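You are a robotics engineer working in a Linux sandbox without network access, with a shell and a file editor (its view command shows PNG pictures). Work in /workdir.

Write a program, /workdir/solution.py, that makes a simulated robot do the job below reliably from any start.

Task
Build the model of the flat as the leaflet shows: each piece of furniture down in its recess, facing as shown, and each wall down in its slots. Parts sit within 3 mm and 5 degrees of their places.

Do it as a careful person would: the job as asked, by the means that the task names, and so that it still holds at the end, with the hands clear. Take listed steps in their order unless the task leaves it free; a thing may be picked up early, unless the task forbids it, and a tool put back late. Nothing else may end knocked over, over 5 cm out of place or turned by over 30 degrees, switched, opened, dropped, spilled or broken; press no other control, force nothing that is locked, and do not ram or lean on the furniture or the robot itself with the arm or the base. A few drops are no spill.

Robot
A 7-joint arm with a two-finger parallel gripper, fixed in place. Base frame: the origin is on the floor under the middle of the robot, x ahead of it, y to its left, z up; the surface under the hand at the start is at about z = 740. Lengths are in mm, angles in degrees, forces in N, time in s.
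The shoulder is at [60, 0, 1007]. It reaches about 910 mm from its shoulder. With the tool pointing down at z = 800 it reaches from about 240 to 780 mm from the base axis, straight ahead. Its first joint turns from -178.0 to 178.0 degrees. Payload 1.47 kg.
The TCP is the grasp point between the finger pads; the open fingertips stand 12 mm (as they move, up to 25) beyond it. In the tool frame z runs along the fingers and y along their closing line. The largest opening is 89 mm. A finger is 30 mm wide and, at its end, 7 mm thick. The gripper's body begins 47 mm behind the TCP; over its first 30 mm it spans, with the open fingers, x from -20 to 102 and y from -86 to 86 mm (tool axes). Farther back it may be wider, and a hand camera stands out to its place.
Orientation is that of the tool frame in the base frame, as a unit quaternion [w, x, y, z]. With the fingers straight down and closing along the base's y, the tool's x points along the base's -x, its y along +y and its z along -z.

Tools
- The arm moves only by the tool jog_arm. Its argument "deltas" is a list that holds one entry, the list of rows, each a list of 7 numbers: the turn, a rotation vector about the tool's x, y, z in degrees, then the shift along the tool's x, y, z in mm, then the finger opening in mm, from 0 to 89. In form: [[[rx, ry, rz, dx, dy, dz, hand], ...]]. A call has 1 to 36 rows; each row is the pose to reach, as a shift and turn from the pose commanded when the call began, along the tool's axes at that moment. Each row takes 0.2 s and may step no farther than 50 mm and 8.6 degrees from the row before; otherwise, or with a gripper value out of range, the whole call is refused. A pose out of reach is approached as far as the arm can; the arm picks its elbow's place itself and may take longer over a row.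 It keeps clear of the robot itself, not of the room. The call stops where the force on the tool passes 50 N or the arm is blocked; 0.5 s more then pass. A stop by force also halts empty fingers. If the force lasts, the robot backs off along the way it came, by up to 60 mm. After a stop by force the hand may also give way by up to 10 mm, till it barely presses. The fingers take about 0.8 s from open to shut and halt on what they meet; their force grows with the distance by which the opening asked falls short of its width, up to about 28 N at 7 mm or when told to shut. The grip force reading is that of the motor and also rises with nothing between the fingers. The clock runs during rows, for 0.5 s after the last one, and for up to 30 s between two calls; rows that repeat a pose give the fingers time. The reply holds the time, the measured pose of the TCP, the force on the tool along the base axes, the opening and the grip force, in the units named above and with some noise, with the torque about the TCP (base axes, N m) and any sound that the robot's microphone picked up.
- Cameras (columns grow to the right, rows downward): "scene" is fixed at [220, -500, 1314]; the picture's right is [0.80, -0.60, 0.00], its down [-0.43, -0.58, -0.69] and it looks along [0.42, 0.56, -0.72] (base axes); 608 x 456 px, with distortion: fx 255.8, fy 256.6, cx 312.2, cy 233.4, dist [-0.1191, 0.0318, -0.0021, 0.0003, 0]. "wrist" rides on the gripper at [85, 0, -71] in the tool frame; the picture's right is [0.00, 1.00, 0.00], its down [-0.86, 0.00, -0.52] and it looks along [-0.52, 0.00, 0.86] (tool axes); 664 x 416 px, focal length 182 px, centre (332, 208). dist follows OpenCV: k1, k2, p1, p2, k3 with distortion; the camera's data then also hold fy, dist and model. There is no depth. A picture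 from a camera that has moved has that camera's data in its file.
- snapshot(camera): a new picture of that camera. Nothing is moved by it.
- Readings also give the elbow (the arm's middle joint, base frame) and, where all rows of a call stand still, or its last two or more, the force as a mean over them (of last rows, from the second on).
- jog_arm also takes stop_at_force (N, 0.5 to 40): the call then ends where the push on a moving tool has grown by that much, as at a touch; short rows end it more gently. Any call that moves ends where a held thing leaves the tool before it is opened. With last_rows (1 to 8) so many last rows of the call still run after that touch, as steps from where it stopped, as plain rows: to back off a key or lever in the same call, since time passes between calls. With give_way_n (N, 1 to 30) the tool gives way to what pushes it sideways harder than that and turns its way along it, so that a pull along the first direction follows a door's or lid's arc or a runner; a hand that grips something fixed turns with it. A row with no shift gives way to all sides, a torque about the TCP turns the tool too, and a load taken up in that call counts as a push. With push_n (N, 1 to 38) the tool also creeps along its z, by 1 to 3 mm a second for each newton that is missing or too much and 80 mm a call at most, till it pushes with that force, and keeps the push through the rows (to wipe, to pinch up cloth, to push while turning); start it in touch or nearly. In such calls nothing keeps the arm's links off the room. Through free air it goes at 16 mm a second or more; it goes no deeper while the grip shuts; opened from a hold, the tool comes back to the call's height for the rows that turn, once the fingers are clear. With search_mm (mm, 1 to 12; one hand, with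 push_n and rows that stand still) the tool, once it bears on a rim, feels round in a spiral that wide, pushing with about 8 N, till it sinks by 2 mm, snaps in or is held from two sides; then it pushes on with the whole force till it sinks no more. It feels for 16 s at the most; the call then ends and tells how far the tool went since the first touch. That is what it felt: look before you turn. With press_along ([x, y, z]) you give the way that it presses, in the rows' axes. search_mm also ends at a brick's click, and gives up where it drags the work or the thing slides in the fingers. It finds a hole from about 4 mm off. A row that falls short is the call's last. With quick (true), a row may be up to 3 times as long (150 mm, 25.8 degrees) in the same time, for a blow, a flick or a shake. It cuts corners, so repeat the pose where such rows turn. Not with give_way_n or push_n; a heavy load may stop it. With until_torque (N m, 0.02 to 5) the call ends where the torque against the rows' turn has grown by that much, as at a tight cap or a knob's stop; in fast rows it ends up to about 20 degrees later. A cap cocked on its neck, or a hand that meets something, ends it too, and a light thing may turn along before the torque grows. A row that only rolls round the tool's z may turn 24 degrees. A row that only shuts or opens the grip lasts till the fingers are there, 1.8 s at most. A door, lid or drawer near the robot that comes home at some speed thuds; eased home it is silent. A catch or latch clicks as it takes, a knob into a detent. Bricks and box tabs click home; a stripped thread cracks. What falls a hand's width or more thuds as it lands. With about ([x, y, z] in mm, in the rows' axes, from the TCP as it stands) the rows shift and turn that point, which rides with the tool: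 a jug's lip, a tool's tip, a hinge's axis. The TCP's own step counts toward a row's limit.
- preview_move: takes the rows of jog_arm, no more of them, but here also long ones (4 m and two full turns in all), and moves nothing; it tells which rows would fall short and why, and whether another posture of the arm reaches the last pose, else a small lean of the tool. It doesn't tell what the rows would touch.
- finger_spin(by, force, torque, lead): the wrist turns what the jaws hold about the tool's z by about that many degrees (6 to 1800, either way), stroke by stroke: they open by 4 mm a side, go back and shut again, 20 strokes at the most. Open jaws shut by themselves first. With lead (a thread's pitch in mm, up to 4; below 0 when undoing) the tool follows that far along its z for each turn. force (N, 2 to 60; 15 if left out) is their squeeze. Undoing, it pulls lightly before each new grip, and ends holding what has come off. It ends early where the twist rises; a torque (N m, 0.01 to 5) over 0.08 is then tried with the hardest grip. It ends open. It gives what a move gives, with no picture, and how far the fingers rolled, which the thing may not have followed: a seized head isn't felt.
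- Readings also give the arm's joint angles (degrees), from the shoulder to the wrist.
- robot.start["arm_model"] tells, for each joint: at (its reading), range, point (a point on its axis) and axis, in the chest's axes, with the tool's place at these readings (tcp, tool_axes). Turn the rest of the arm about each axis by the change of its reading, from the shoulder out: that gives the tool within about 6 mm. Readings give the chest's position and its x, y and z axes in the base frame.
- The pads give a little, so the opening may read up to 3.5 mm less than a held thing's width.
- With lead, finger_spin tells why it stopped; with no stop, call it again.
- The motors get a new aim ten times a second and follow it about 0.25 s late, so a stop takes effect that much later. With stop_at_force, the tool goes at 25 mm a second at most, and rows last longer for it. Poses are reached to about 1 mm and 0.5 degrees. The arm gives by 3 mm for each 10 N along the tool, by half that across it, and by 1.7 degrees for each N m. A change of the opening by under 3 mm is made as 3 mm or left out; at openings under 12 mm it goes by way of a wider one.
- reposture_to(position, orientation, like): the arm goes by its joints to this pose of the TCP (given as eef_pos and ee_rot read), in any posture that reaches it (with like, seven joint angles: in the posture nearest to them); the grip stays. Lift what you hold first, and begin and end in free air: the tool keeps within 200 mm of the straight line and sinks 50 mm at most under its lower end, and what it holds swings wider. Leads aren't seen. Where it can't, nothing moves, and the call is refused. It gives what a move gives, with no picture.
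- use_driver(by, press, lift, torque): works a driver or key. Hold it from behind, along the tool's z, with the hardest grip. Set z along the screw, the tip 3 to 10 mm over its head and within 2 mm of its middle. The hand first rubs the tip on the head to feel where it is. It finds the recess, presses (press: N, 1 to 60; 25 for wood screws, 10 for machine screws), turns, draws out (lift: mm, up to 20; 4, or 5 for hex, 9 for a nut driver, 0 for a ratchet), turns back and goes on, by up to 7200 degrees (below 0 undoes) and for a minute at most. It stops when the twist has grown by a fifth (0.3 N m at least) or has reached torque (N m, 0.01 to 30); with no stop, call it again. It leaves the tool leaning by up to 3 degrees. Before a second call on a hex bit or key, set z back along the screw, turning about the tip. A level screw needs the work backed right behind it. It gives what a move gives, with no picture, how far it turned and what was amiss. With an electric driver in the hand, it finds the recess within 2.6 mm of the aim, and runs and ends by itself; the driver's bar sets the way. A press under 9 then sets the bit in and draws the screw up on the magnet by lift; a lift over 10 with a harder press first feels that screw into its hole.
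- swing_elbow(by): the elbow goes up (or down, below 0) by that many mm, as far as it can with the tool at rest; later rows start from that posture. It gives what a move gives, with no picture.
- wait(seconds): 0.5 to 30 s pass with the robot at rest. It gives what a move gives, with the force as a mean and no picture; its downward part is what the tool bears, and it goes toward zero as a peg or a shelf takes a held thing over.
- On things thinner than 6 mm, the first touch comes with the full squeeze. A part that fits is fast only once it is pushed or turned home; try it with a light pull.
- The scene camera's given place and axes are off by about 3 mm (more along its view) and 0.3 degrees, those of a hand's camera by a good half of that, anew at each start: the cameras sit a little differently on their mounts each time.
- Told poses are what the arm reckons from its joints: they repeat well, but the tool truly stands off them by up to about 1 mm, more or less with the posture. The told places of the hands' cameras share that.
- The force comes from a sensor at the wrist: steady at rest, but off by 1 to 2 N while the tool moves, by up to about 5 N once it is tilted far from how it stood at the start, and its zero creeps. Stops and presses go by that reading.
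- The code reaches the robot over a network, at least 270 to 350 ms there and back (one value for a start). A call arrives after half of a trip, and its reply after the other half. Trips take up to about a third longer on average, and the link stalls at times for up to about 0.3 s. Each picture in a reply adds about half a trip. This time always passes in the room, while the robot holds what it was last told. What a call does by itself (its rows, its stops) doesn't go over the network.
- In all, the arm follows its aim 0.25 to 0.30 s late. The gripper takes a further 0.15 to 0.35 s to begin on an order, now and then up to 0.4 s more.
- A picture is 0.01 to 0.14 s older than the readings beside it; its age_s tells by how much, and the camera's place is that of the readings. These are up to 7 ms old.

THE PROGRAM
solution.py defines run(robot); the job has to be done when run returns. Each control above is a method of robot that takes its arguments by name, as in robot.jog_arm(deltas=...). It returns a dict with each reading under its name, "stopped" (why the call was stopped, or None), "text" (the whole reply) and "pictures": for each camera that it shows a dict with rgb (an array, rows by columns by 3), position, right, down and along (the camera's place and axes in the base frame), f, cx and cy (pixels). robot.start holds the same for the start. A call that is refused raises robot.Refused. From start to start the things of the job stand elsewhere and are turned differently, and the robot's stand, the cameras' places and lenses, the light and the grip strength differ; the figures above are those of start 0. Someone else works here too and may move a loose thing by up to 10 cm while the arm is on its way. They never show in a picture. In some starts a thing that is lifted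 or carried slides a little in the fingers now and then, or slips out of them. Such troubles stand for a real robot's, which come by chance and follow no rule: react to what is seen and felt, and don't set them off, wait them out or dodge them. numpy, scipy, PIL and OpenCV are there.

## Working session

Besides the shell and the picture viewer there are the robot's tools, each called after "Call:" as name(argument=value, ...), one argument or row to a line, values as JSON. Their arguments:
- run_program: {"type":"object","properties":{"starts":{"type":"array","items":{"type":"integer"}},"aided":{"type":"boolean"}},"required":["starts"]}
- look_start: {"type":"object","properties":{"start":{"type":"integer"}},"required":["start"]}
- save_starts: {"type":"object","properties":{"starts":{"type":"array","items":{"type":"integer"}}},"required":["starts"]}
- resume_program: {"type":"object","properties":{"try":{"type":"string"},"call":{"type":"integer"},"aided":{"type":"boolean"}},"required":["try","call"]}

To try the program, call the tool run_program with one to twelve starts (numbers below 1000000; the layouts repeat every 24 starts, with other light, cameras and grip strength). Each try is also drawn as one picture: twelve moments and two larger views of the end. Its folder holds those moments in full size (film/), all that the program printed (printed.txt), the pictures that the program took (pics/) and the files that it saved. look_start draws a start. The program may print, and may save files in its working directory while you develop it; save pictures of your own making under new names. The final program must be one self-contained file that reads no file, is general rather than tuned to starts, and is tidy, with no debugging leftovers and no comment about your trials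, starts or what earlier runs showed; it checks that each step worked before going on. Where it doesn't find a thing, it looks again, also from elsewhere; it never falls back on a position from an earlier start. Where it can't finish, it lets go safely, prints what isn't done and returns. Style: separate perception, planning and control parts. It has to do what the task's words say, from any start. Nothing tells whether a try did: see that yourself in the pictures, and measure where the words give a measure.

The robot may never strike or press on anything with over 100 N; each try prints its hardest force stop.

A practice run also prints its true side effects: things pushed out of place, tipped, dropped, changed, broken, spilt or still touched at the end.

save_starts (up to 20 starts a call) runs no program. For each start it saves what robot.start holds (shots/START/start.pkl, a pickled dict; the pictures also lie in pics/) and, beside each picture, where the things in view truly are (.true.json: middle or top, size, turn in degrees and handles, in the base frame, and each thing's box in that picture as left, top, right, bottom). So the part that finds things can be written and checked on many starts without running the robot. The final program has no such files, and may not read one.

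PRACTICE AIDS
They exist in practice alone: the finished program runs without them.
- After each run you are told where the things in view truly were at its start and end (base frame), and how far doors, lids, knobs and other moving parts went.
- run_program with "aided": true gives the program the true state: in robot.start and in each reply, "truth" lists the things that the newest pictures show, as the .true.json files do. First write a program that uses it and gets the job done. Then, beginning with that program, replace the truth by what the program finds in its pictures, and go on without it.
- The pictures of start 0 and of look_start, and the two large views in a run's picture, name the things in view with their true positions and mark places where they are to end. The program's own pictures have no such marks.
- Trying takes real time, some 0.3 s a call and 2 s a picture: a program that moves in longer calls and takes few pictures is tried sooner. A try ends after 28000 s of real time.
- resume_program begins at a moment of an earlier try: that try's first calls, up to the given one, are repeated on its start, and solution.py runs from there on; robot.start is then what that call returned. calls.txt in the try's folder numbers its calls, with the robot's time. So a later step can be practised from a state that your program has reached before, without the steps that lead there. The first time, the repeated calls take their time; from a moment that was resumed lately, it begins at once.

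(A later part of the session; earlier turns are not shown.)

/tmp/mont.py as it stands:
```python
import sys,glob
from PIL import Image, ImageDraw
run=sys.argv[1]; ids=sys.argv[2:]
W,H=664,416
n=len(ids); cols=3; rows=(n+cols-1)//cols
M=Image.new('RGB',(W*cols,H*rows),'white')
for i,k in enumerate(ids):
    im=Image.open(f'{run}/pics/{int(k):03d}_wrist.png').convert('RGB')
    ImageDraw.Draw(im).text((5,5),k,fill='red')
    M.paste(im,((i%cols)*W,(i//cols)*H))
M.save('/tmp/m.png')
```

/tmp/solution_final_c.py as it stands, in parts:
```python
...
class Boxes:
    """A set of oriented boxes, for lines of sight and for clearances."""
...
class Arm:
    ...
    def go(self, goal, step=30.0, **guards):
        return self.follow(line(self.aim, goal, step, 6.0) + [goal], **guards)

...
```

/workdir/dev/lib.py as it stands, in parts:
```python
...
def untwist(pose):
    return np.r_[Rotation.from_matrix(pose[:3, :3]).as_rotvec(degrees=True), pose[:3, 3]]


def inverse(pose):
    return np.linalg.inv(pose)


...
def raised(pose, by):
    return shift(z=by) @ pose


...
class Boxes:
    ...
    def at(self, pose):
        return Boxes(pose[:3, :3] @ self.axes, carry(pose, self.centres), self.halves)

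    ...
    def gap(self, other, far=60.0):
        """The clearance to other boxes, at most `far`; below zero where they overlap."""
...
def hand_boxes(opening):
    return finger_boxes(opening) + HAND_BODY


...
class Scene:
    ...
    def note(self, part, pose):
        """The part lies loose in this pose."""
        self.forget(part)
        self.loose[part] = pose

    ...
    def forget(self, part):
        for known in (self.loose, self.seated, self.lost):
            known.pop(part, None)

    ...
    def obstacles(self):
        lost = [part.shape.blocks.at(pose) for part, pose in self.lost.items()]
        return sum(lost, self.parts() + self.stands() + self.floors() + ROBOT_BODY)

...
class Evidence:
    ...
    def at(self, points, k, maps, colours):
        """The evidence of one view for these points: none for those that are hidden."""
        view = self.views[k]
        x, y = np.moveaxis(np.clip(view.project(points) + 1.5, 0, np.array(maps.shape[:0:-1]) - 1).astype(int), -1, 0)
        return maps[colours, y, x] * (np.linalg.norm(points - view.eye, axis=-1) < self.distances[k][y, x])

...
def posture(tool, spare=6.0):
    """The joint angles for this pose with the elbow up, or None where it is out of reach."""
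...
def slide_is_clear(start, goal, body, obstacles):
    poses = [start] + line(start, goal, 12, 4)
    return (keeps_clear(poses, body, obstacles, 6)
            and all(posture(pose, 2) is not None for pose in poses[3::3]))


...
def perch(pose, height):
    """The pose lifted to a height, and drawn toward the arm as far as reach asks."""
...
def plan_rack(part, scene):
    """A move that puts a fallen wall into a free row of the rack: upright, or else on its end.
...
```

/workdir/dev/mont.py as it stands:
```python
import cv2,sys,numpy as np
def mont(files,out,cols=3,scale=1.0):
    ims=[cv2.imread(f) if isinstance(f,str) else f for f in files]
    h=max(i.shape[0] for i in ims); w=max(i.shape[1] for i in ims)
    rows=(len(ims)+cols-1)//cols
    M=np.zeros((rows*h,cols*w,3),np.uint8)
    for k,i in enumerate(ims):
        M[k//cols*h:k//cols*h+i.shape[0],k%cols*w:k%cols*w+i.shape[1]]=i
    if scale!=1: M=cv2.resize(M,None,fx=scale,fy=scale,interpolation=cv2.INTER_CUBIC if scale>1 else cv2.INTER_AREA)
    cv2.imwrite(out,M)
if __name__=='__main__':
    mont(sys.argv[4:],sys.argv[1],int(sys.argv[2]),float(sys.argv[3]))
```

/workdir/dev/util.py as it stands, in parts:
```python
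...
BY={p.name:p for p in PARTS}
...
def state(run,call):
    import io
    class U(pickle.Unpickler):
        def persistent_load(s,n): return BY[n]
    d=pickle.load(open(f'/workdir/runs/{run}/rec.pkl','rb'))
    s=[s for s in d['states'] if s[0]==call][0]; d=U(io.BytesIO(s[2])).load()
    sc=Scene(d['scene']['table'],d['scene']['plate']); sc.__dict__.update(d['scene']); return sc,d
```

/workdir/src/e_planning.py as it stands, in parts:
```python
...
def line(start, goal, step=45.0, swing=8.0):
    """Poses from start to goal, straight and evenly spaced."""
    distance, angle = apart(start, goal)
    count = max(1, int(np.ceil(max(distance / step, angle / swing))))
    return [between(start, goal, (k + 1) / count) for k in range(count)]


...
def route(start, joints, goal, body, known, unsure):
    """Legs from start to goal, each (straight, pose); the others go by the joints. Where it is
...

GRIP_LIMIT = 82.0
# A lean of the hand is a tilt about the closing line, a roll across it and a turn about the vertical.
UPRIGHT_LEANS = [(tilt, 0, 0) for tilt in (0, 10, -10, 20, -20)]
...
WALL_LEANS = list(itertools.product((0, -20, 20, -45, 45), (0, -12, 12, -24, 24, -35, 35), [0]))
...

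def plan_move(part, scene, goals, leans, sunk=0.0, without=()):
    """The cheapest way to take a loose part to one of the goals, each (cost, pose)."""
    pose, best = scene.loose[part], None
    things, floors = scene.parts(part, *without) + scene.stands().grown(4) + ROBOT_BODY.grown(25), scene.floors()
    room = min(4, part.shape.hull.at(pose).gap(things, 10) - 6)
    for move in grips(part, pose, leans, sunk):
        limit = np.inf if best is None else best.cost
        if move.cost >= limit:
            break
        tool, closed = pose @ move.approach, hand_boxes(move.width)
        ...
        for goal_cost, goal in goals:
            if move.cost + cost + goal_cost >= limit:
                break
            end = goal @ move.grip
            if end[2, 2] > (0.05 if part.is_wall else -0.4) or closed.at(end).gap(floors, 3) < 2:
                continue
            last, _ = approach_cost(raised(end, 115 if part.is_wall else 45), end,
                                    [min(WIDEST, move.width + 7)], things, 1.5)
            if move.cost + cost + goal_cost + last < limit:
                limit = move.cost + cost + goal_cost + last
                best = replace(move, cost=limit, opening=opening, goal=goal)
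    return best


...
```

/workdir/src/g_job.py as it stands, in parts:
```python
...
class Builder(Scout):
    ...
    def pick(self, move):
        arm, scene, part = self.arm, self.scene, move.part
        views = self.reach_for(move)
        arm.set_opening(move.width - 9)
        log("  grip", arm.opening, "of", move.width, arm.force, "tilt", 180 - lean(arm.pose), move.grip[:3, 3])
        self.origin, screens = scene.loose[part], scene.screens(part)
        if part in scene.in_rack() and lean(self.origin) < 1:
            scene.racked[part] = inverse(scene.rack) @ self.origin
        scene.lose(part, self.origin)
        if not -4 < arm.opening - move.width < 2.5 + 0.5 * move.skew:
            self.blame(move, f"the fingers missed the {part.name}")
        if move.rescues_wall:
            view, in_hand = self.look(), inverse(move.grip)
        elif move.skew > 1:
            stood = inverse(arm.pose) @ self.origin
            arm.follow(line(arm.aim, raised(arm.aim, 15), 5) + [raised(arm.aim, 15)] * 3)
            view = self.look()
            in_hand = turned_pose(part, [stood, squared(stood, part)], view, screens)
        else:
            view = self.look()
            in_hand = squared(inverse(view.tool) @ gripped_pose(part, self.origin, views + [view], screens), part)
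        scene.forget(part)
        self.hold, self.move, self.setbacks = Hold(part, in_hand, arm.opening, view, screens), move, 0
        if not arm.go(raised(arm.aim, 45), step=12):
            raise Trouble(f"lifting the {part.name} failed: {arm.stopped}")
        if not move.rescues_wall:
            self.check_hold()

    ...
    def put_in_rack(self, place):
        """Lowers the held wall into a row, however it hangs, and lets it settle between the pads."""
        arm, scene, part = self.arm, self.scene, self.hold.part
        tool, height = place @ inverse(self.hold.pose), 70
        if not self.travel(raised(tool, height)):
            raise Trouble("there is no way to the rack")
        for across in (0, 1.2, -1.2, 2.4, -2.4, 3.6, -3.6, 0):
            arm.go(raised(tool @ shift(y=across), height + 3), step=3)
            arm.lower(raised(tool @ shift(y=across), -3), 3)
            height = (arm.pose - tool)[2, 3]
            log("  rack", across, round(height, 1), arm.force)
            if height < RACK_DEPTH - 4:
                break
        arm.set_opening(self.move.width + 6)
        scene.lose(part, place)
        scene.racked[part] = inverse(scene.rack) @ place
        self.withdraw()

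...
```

View /workdir/runs/070_start81/film.png

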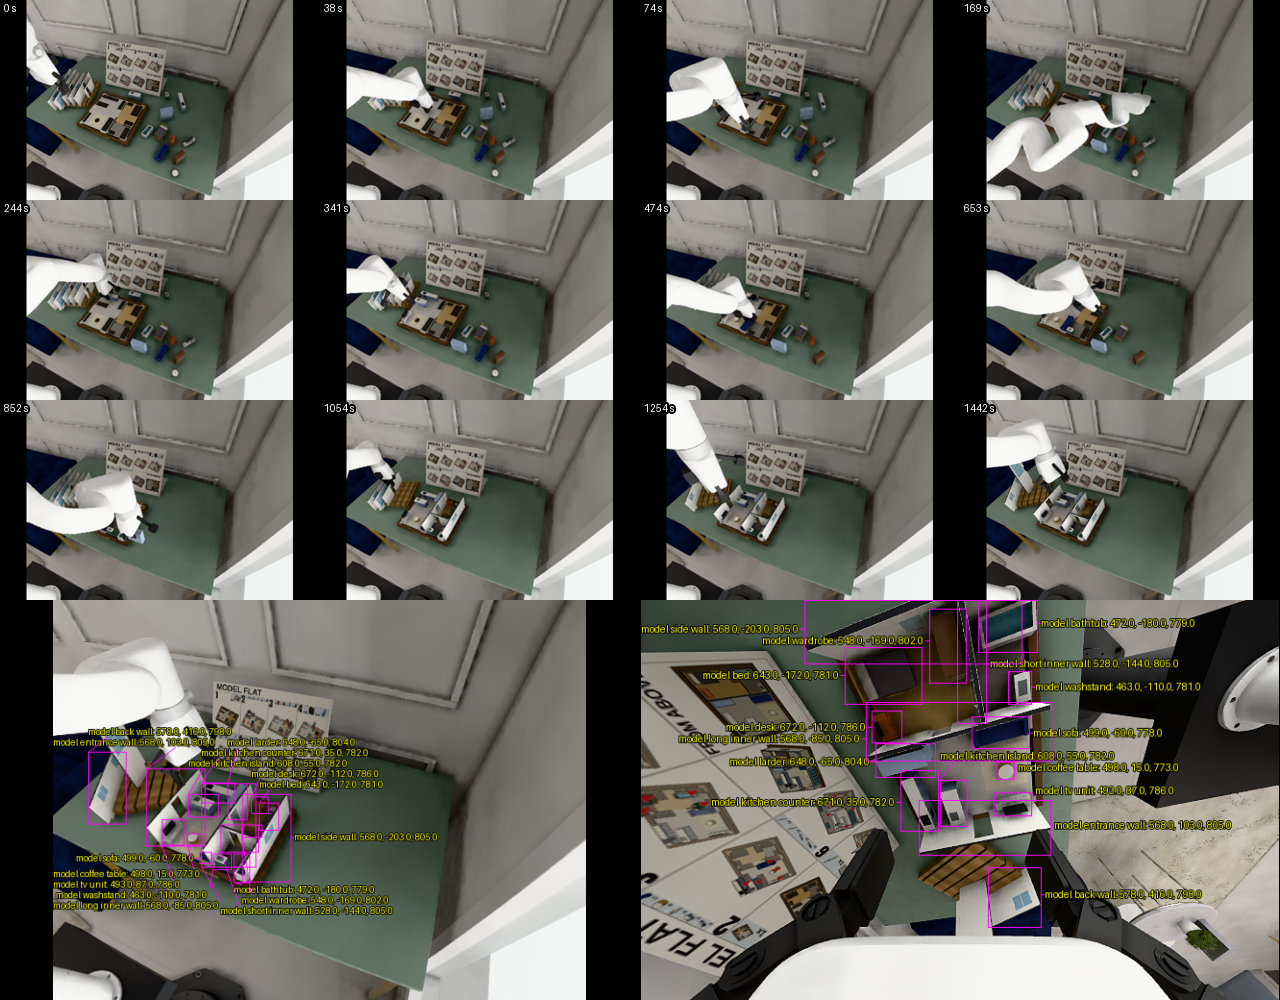

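```bash
cd /workdir; tail -5 runs/070_start81/log.txt; grep -i "bathtub" runs/049_start81/log.txt | head; grep -n "TROUBLE" runs/049_start81/log.txt | head; cat > dev/t70.py <<'E'
from util import *
scene,d=state('070_start81',597); part=BY['balcony wall']
pose=scene.lost[part]; scene.note(part,pose)
m=plan_rack(part,scene); print(m.cost,m.skew,untwist(inverse(scene.rack)@m.goal),m.grip[:3,3])
pickle.dump((m.grip,m.approach,m.goal,m.width),open('/tmp/mv.pkl','wb'))
scene.forget(part)
start=raised(pose@m.approach,45); goal=raised(m.goal@m.grip,70)
body=hand_boxes(6)+part.shape.blocks.at(inverse(m.grip)); obs=scene.obstacles()
print(untwist(start),posture(start)); print(untwist(goal),posture(goal))
for rise in (0,40,80,120,160,210,270,330,400):
    f,l=(perch(p,min(start[2,3],goal[2,3])+rise) for p in (start,goal))
    print(rise,None if f is None else (f[:3,3],slide_is_clear(start,f,body,obs),round(body.at(f).gap(obs,99))),None if l is None else (l[:3,3],slide_is_clear(l,goal,body,obs),round(body.at(l).gap(obs,99))))
E
timeout 500 python3 dev/t70.py
```

```text
  seated 0.5 0.58 0.94 1089 up 1.5 0.57
side wall
  seated 0.6 0.92 0.79 3559 up 0.5 0.91
entrance wall
  seated 0.8 0.71 0.89 3718 up 0.7 0.71
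bathtub
  move bathtub seat 0.5
bathtub
  found again bathtub [  -0.     -0.    163.02  548.62 -287.56  740.32]
  move bathtub seat 0.5
bathtub
118:TROUBLE the part slipped out of the fingers
273:TROUBLE the part slipped out of the fingers
9.507413978980068 5.794823272447274e-31 [  0.  -0. 180.   0. -60.   0.] [-153.39    0.    111.14]
[ -21.57  133.57    8.93  586.64  332.38 1102.79] [  33.44    0.59    0.    112.85  -26.03   24.82 -145.3 ]
[-158.09  -25.53  -65.5   475.39  295.46  929.52] None
0 (array([ 586.64,  332.38, 1102.79]), True, 21) None
40 (array([ 586.64,  332.38, 1102.79]), True, 21) (array([475.39, 295.46, 969.52]), False, 34)
80 (array([ 586.64,  332.38, 1102.79]), True, 21) (array([ 475.39,  295.46, 1009.52]), False, 50)
120 (array([ 586.64,  332.38, 1102.79]), True, 21) (array([ 475.39,  295.46, 1049.52]), False, 90)
160 (array([ 586.64,  332.38, 1102.79]), True, 21) (array([ 475.39,  295.46, 1089.52]), False, 99)
210 (array([ 586.64,  332.38, 1139.52]), True, 34) (array([ 475.39,  295.46, 1139.52]), False, 99)
270 (array([ 586.64,  332.38, 1199.52]), True, 42) (array([ 475.39,  295.46, 1199.52]), False, 99)
330 (array([ 586.64,  332.38, 1259.52]), True, 99) (array([ 475.39,  295.46, 1259.52]), False, 99)
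400 (array([ 586.64,  332.38, 1329.52]), True, 99) (array([ 475.39,  295.46, 1329.52]), False, 99)
```

```bash
cd /workdir; grep -A2 "^bathtub" runs/049_start81/log.txt | tail -14 | cut -c1-150; cat runs/049_start81/printed.txt | tail -3; python3 - <<'E'
def sub(f,a,b):
    s=open(f).read(); assert s.count(a)==1,(f,a,s.count(a)); open(f,'w').write(s.replace(a,b))
sub('src/e_planning.py','''def plan_move(part, scene, goals, leans, sunk=0.0, without=()):
''','''def can_carry(move, scene):
    """Whether the arm has a way to bring a fallen wall over its goal, and down into it."""
    part = move.part
    start, end = raised(scene.loose[part] @ move.approach, LIFT), move.goal @ move.grip
    body = hand_boxes(move.width) + part.shape.blocks.at(inverse(move.grip))
    others = replace(scene, loose={other: pose for other, pose in scene.loose.items() if other is not part})
    if any(posture(tool) is None for tool in [start] + line(end, raised(end, OVER_RACK), 10)):
        return False
    return route(start, posture(start), raised(end, OVER_RACK), body, others.obstacles(), Boxes()) is not None


def plan_move(part, scene, goals, leans, sunk=0.0, without=()):
''')
sub('src/e_planning.py','''            if move.cost + cost + goal_cost + last < limit:
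                limit = move.cost + cost + goal_cost + last
                best = replace(move, cost=limit, opening=opening, goal=goal)
''','''            option = replace(move, cost=move.cost + cost + goal_cost + last, opening=opening, goal=goal)
            if option.cost < limit and (leans is not WALL_LEANS or can_carry(option, scene)):
                best, limit = option, option.cost
''')
sub('src/e_planning.py','''GRIP_LIMIT = 82.0
''','''GRIP_LIMIT, LIFT, OVER_RACK = 82.0, 45.0, 70.0
''')
sub('src/g_job.py','''        if not arm.go(raised(arm.aim, 45), step=12):''','''        if not arm.go(raised(arm.aim, LIFT), step=12):''')
sub('src/g_job.py','''inverse(self.hold.pose), 70
''','''inverse(self.hold.pose), OVER_RACK
''')
E
grep -n "\bLIFT\b\|OVER_RACK" src/*.py | cut -c1-140; ./build.sh dev/x_rec.py; cp /tmp/solution_final_c.py solution.py; timeout 500 python3 dev/t70.py
```

```text
bathtub
  @call 310 cpu 89 wall 703
  move bathtub seat 0.5
--
bathtub
  @call 323 cpu 90 wall 716
  view 91
--
bathtub
  seated 0.5 0.86 0.76 1653 up 0.1 0.85
bed
The flat is built.
src/e_planning.py:222:GRIP_LIMIT, LIFT, OVER_RACK = 82.0, 45.0, 70.0
src/e_planning.py:337:    start, end = raised(scene.loose[part] @ move.approach, LIFT), move.goal @ move.grip
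src/e_planning.py:340:    if any(posture(tool) is None for tool in [start] + line(end, raised(end, OVER_RACK), 10)):
src/e_planning.py:342:    return route(start, posture(start), raised(end, OVER_RACK), body, others.obstacles(), Boxes()) is not None
src/g_job.py:379:        if not arm.go(raised(arm.aim, LIFT), step=12):
src/g_job.py:498:        tool, height = place @ inverse(self.hold.pose), OVER_RACK
14.73086546912603 24.000000000000007 [  0.  -0. 180.   0. -60.   0.] [ -9.62  -0.   103.12]
[144.66  -7.14 101.31 593.68 340.39 959.01] [  44.19   17.25    0.    116.23 -103.23   47.55  131.26]
[-25.54 158.14   4.49 611.86 340.71 921.51] [  32.8    23.91    0.     99.58   -8.1    37.36 -159.93]
0 (array([593.68, 340.39, 959.01]), True, 21) (array([611.86, 340.71, 921.51]), True, 34)
40 (array([593.68, 340.39, 961.51]), True, 23) (array([611.86, 340.71, 961.51]), True, 34)
80 (array([ 593.68,  340.39, 1001.51]), True, 30) (array([ 611.86,  340.71, 1001.51]), True, 50)
120 (array([ 593.68,  340.39, 1041.51]), True, 30) (array([ 611.86,  340.71, 1041.51]), True, 90)
160 (array([ 593.68,  340.39, 1081.51]), True, 67) (array([ 611.86,  340.71, 1081.51]), True, 99)
210 (array([ 593.68,  340.39, 1131.51]), True, 99) (array([ 611.86,  340.71, 1131.51]), True, 99)
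270 (array([ 593.68,  340.39, 1191.51]), True, 99) (array([ 611.86,  340.71, 1191.51]), True, 99)
330 (array([ 593.68,  340.39, 1251.51]), True, 99) (array([ 577.82,  319.69, 1251.51]), True, 99)
400 (array([ 593.68,  340.39, 1321.51]), True, 99) (array([ 509.75,  277.67, 1321.51]), True, 99)
```

```bash
cd /workdir; ls; cmp solution.py /tmp/solution_final_c.py && echo same; wc -l solution.py src/*; ls runs | tail -20
```

```text
build.sh
dev
pics
runs
shots
solution.py
src
start0
same
  2761 solution.py
   178 src/a_geometry.py
   123 src/b_kit.py
   123 src/b_parts.py
    41 src/b_zhand.py
   223 src/c_vision.py
   222 src/d_finding.py
   112 src/d_scene.py
   256 src/d_spotting.py
   175 src/d_tumbled.py
   594 src/e_planning.py
   112 src/f_control.py
   658 src/g_job.py
  5578 total
067_start122
067_start123
067_start124
067_start125
067_start126
067_start136
068_start118
069_start127
069_start128
069_start129
069_start130
069_start131
069_start132
069_start133
069_start134
069_start135
069_start137
069_start138
069_start139
070_start81
```

```bash
cd /workdir; cat build.sh; diff -ru /tmp/src_final_c src | head -400; cat dev/x_onend.py; cat dev/mkres.py
```

```text
#!/bin/bash
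# ./build.sh [extras]   dev build;   ./build.sh final   strips the log lines
cd /workdir; cat $(ls src/*.py | LC_ALL=C sort) > /tmp/all.py
cat /tmp/all.py dev/x_log.py > dev/lib.py
if [ "$1" = final ]; then grep -v '^ *log(' /tmp/all.py > solution.py; else cat dev/lib.py "$@" > solution.py; fi
diff -ru /tmp/src_final_c/d_scene.py src/d_scene.py
--- /tmp/src_final_c/d_scene.py	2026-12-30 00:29:16.718466295 +0000
+++ src/d_scene.py	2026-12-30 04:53:46.024257899 +0000
@@ -57,10 +57,15 @@
         return abs(underside - TABLE_TOP) < 3 and np.abs(pose[2, :3]).max() > 0.999
 
     def in_rack(self):
-        """The walls that stand in their rows, or did when they were last seen."""
+        """The walls that stand upright in their rows, or did when they were last seen."""
         known = {**self.loose, **self.lost}
-        return [part for part, place in self.racked.items()
-                if part in known and abs((inverse(self.rack @ place) @ known[part])[1:3, 3]).max() < 4]
+        return [part for part, place in self.racked.items() if part in known and lean(place) < 1
+                and abs((inverse(self.rack @ place) @ known[part])[1:3, 3]).max() < 4]
+
+    def stands_at_rack(self, part, pose):
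+        """Whether the part is a wall, and stands upright in the rack or on it in this pose."""
+        return (part.is_wall and self.rack is not None and lean(pose) < 2
+                and part.shape.hull.at(pose).gap(RACK.blocks.at(self.rack), 3) < 2)
 
     def astray(self):
         """The loose parts that aren't where they could stay, the walls first."""
@@ -100,6 +105,8 @@
         floor = self.table[2, 3] + TABLE_TOP
         places = [(pose, 110, part.shape.size[2] - 12) for part, pose in {**self.loose, **self.lost}.items()
                   if not part.is_wall]
-        places += [(pose, 170, 190) for part, pose in self.lost.items() if part.is_wall and part not in self.in_rack()]
+        for part, pose in self.lost.items():
+            if part.is_wall and part not in self.in_rack():
+                places += [(pose, 170, 190), (pose, 90, 20 + np.ptp(carry(pose, part.shape.hull.corners())[:, 2]))]
         return Boxes.spanning(*[[*np.c_[pose[:2, 3] - reach, pose[:2, 3] + reach].ravel(), floor, floor + height]
                                 for pose, reach, height in places])
diff -ru /tmp/src_final_c/d_spotting.py src/d_spotting.py
--- /tmp/src_final_c/d_spotting.py	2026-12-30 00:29:16.718515845 +0000
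+++ src/d_spotting.py	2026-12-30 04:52:34.488178192 +0000
@@ -80,13 +80,16 @@
                key=lambda trial: tally(shape, trial, views, screens))
 
 
-def examine_row(shape, place, views, screens):
-    """A sighting of a wall in its row of the rack, where it may lean and may have shifted."""
-    sightings = []
+def examine_row(shape, rack, place, views, screens):
+    """A sighting of a wall about its place in the rack, where it may lean and may have shifted."""
+    row, sightings = shift(0, place[1, 3], RACK_DEPTH / 2), []
     for angle in (0, 3, -3, 6, -6):
-        pose = place @ shift(z=RACK_DEPTH / 2) @ turn(x=angle) @ shift(z=-RACK_DEPTH / 2)
-        pose = examine(shape, pose, views, screens, (0.01, 0.01, 1, 0.01, 1, 0.01)).pose
-        sightings.append(examine(shape, slide_along(shape, pose, views, screens), views, screens, STANDING))
+        pose = rack @ row @ turn(x=angle) @ inverse(row) @ place
+        if lean(place) < 1:
+            pose = examine(shape, pose, views, screens, (0.01, 0.01, 1, 0.01, 1, 0.01)).pose
+            sightings.append(examine(shape, slide_along(shape, pose, views, screens), views, screens, STANDING))
+        else:
+            sightings.append(examine(shape, pose, views, screens, NEARLY))
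     return max(sightings, key=lambda sighting: sighting.score)
 
 
diff -ru /tmp/src_final_c/e_planning.py src/e_planning.py
--- /tmp/src_final_c/e_planning.py	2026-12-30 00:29:16.718551195 +0000
+++ src/e_planning.py	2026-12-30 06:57:18.811100223 +0000
@@ -219,7 +219,7 @@
         return shift(*self.way * (top + 10 - (finger_boxes(opening).at(tool).corners() @ self.way).min())) @ tool
 
 
-GRIP_LIMIT = 82.0
+GRIP_LIMIT, LIFT, OVER_RACK = 82.0, 45.0, 70.0
 # A lean of the hand is a tilt about the closing line, a roll across it and a turn about the vertical.
 UPRIGHT_LEANS = [(tilt, 0, 0) for tilt in (0, 10, -10, 20, -20)]
 STEEP_LEANS = [(tilt, 0, 0) for tilt in (0, 15, -15, -25, 30, 40, 50, 65)]
@@ -331,6 +331,17 @@
     return best
 
 
+def can_carry(move, scene):
+    """Whether the arm has a way to bring a fallen wall over its goal, and down into it."""
+    part = move.part
+    start, end = raised(scene.loose[part] @ move.approach, LIFT), move.goal @ move.grip
+    body = hand_boxes(move.width) + part.shape.blocks.at(inverse(move.grip))
+    others = replace(scene, loose={other: pose for other, pose in scene.loose.items() if other is not part})
+    if any(posture(tool) is None for tool in [start] + line(end, raised(end, OVER_RACK), 10)):
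+        return False
+    return route(start, posture(start), raised(end, OVER_RACK), body, others.obstacles(), Boxes()) is not None
+
+
 def plan_move(part, scene, goals, leans, sunk=0.0, without=()):
     """The cheapest way to take a loose part to one of the goals, each (cost, pose)."""
     pose, best = scene.loose[part], None
@@ -361,9 +372,9 @@
                 continue
             last, _ = approach_cost(raised(end, 115 if part.is_wall else 45), end,
                                     [min(WIDEST, move.width + 7)], things, 1.5)
-            if move.cost + cost + goal_cost + last < limit:
-                limit = move.cost + cost + goal_cost + last
-                best = replace(move, cost=limit, opening=opening, goal=goal)
+            option = replace(move, cost=move.cost + cost + goal_cost + last, opening=opening, goal=goal)
+            if option.cost < limit and (leans is not WALL_LEANS or can_carry(option, scene)):
+                best, limit = option, option.cost
     return best
 
 
@@ -437,15 +448,17 @@
 
 
 def plan_rack(part, scene):
-    """A move that puts a fallen wall into a free row of the rack: upright, or else on its end."""
+    """A move that puts a fallen wall into a free row of the rack: upright, or else on its end.
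+    From there it is turned upright most easily if its top edge is toward the arm."""
     taken = [scene.racked[other][1, 3] for other in scene.in_rack() if other is not part]
     rows = [y for _, y in RACK_ROWS if all(abs(y - other) > 10 for other in taken)]
     things = scene.parts(part) + LEAFLET_BULK.at(scene.leaflet)
     for ways in ([np.eye(4)], [turn(y=90), turn(y=-90)]):
         goals = [(abs(x) / 30, scene.rack @ shift(x, y) @ turn(z=yaw) @ resting(part.shape, way))
                  for x, y, yaw, way in itertools.product((0, -25, 25, -50, 50), rows, (0, 180), ways)]
-        goals = [(cost, goal) for cost, goal in goals if part.shape.hull.at(goal).gap(things, 15) > 12]
-        move = plan_move(part, scene, goals, WALL_LEANS)
+        goals = [(cost + 25 * (goal[:3, 2] @ (SHOULDER - goal[:3, 3]) < 0), goal) for cost, goal in goals
+                 if part.shape.hull.at(goal).gap(things, 15) > 12]
+        move = plan_move(part, scene, sorted(goals, key=lambda option: option[0]), WALL_LEANS)
         if move:
             return move
     return None
diff -ru /tmp/src_final_c/g_job.py src/g_job.py
--- /tmp/src_final_c/g_job.py	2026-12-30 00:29:16.718589075 +0000
+++ src/g_job.py	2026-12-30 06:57:18.812118124 +0000
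@@ -165,7 +165,7 @@
         scene = self.scene
         if part not in scene.racked:
             return False
-        sighting = examine_row(part.shape, scene.rack @ scene.racked[part], views, scene.screens(part))
+        sighting = examine_row(part.shape, scene.rack, scene.racked[part], views, scene.screens(part))
         log("  in rack", untwist(inverse(scene.rack @ scene.racked[part]) @ sighting.pose), sighting.edges, sighting.colours)
         if sighting.edges > 0.55 and sighting.colours > 0.7:
             scene.note(part, sighting.pose)
@@ -182,6 +182,8 @@
             sighting = spot_fallen(part, point, last_pose, near, scene)
             if sighting is not None:
                 scene.note(part, sighting.pose)
+                if scene.stands_at_rack(part, sighting.pose):
+                    scene.racked[part] = inverse(scene.rack) @ squarely(part.shape, sighting.pose)
                 for other in [] if part.is_wall else scene.seated_near(part, 20):
                     self.confirm(other, near)
                 return
@@ -374,7 +376,7 @@
             in_hand = squared(inverse(view.tool) @ gripped_pose(part, self.origin, views + [view], screens), part)
         scene.forget(part)
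         self.hold, self.move, self.setbacks = Hold(part, in_hand, arm.opening, view, screens), move, 0
-        if not arm.go(raised(arm.aim, 45), step=12):
+        if not arm.go(raised(arm.aim, LIFT), step=12):
             raise Trouble(f"lifting the {part.name} failed: {arm.stopped}")
         if not move.rescues_wall:
             self.check_hold()
@@ -493,7 +495,7 @@
     def put_in_rack(self, place):
         """Lowers the held wall into a row, however it hangs, and lets it settle between the pads."""
         arm, scene, part = self.arm, self.scene, self.hold.part
-        tool, height = place @ inverse(self.hold.pose), 70
+        tool, height = place @ inverse(self.hold.pose), OVER_RACK
         if not self.travel(raised(tool, height)):
             raise Trouble("there is no way to the rack")
         for across in (0, 1.2, -1.2, 2.4, -2.4, 3.6, -3.6, 0):
@@ -505,9 +507,7 @@
                 break
         arm.set_opening(self.move.width + 6)
         scene.lose(part, place)
-        scene.racked.pop(part, None)
-        if lean(place) < 1:
-            scene.racked[part] = inverse(scene.rack) @ place
+        scene.racked[part] = inverse(scene.rack) @ place
         self.withdraw()
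 
     def put_back(self):


# ---- development: stand the balcony wall on its end in the rack, to practise getting it upright again
_plan_next, _stood = plan_next, []
def plan_next(part, scene, ready):
    if _stood or part.name != "balcony wall":
        return _plan_next(part, scene, ready)
    _stood.append(part)
    taken = [scene.racked[other][1, 3] for other in scene.in_rack() if other is not part]
    rows = [y for _, y in RACK_ROWS if all(abs(y - other) > 10 for other in taken)]
    things = scene.parts(part) + LEAFLET_BULK.at(scene.leaflet)
    goals = [(abs(x) / 30, scene.rack @ shift(x, y) @ turn(z=yaw) @ resting(part.shape, way))
             for x, y, yaw, way in itertools.product((0, -25, 25, -50, 50), rows, (0, 180), [turn(y=90), turn(y=-90)])]
    goals = [(c, g) for c, g in goals if part.shape.hull.at(g).gap(things, 15) > 12 and g[:3, 2] @ (SHOULDER - g[:3, 3]) > 0]
    move = plan_move(part, scene, goals, WALL_LEANS)
    log("  ON END", move is not None)
    return move or _plan_next(part, scene, ready)
def _build_w(self):
    self.survey()
    self.install(PARTS)
    self.attempt(self.inspect, WALLS)
Builder.build = _build_w
import sys,pickle,base64,lzma
S={}
for a in sys.argv[1:]:
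    run,call=a.split(':'); call=int(call)
    R=pickle.load(open(f'/workdir/runs/{run}/rec.pkl','rb'))
    t=[float(l.split()[1]) for l in open(f'/workdir/runs/{run}/calls.txt') if l.split()[0]==str(call)][0]
    S[t]=(call,[s for s in R['states'] if s[0]==call][0][2]); print(run,call,t)
open('/tmp/res.py','w').write(f'''
_ALL = {base64.b64encode(lzma.compress(pickle.dumps(S))).decode()!r}
_run3 = run
def run(robot):
    global _RESUME, _RESUME_CALL
    import lzma, base64
    S = pickle.loads(lzma.decompress(base64.b64decode(_ALL)))
    _RESUME_CALL, b = S[min(S, key=lambda t: abs(t - robot.start["time"]))]
    _RESUME = base64.b64encode(b)
    _run3(robot)
''')
```

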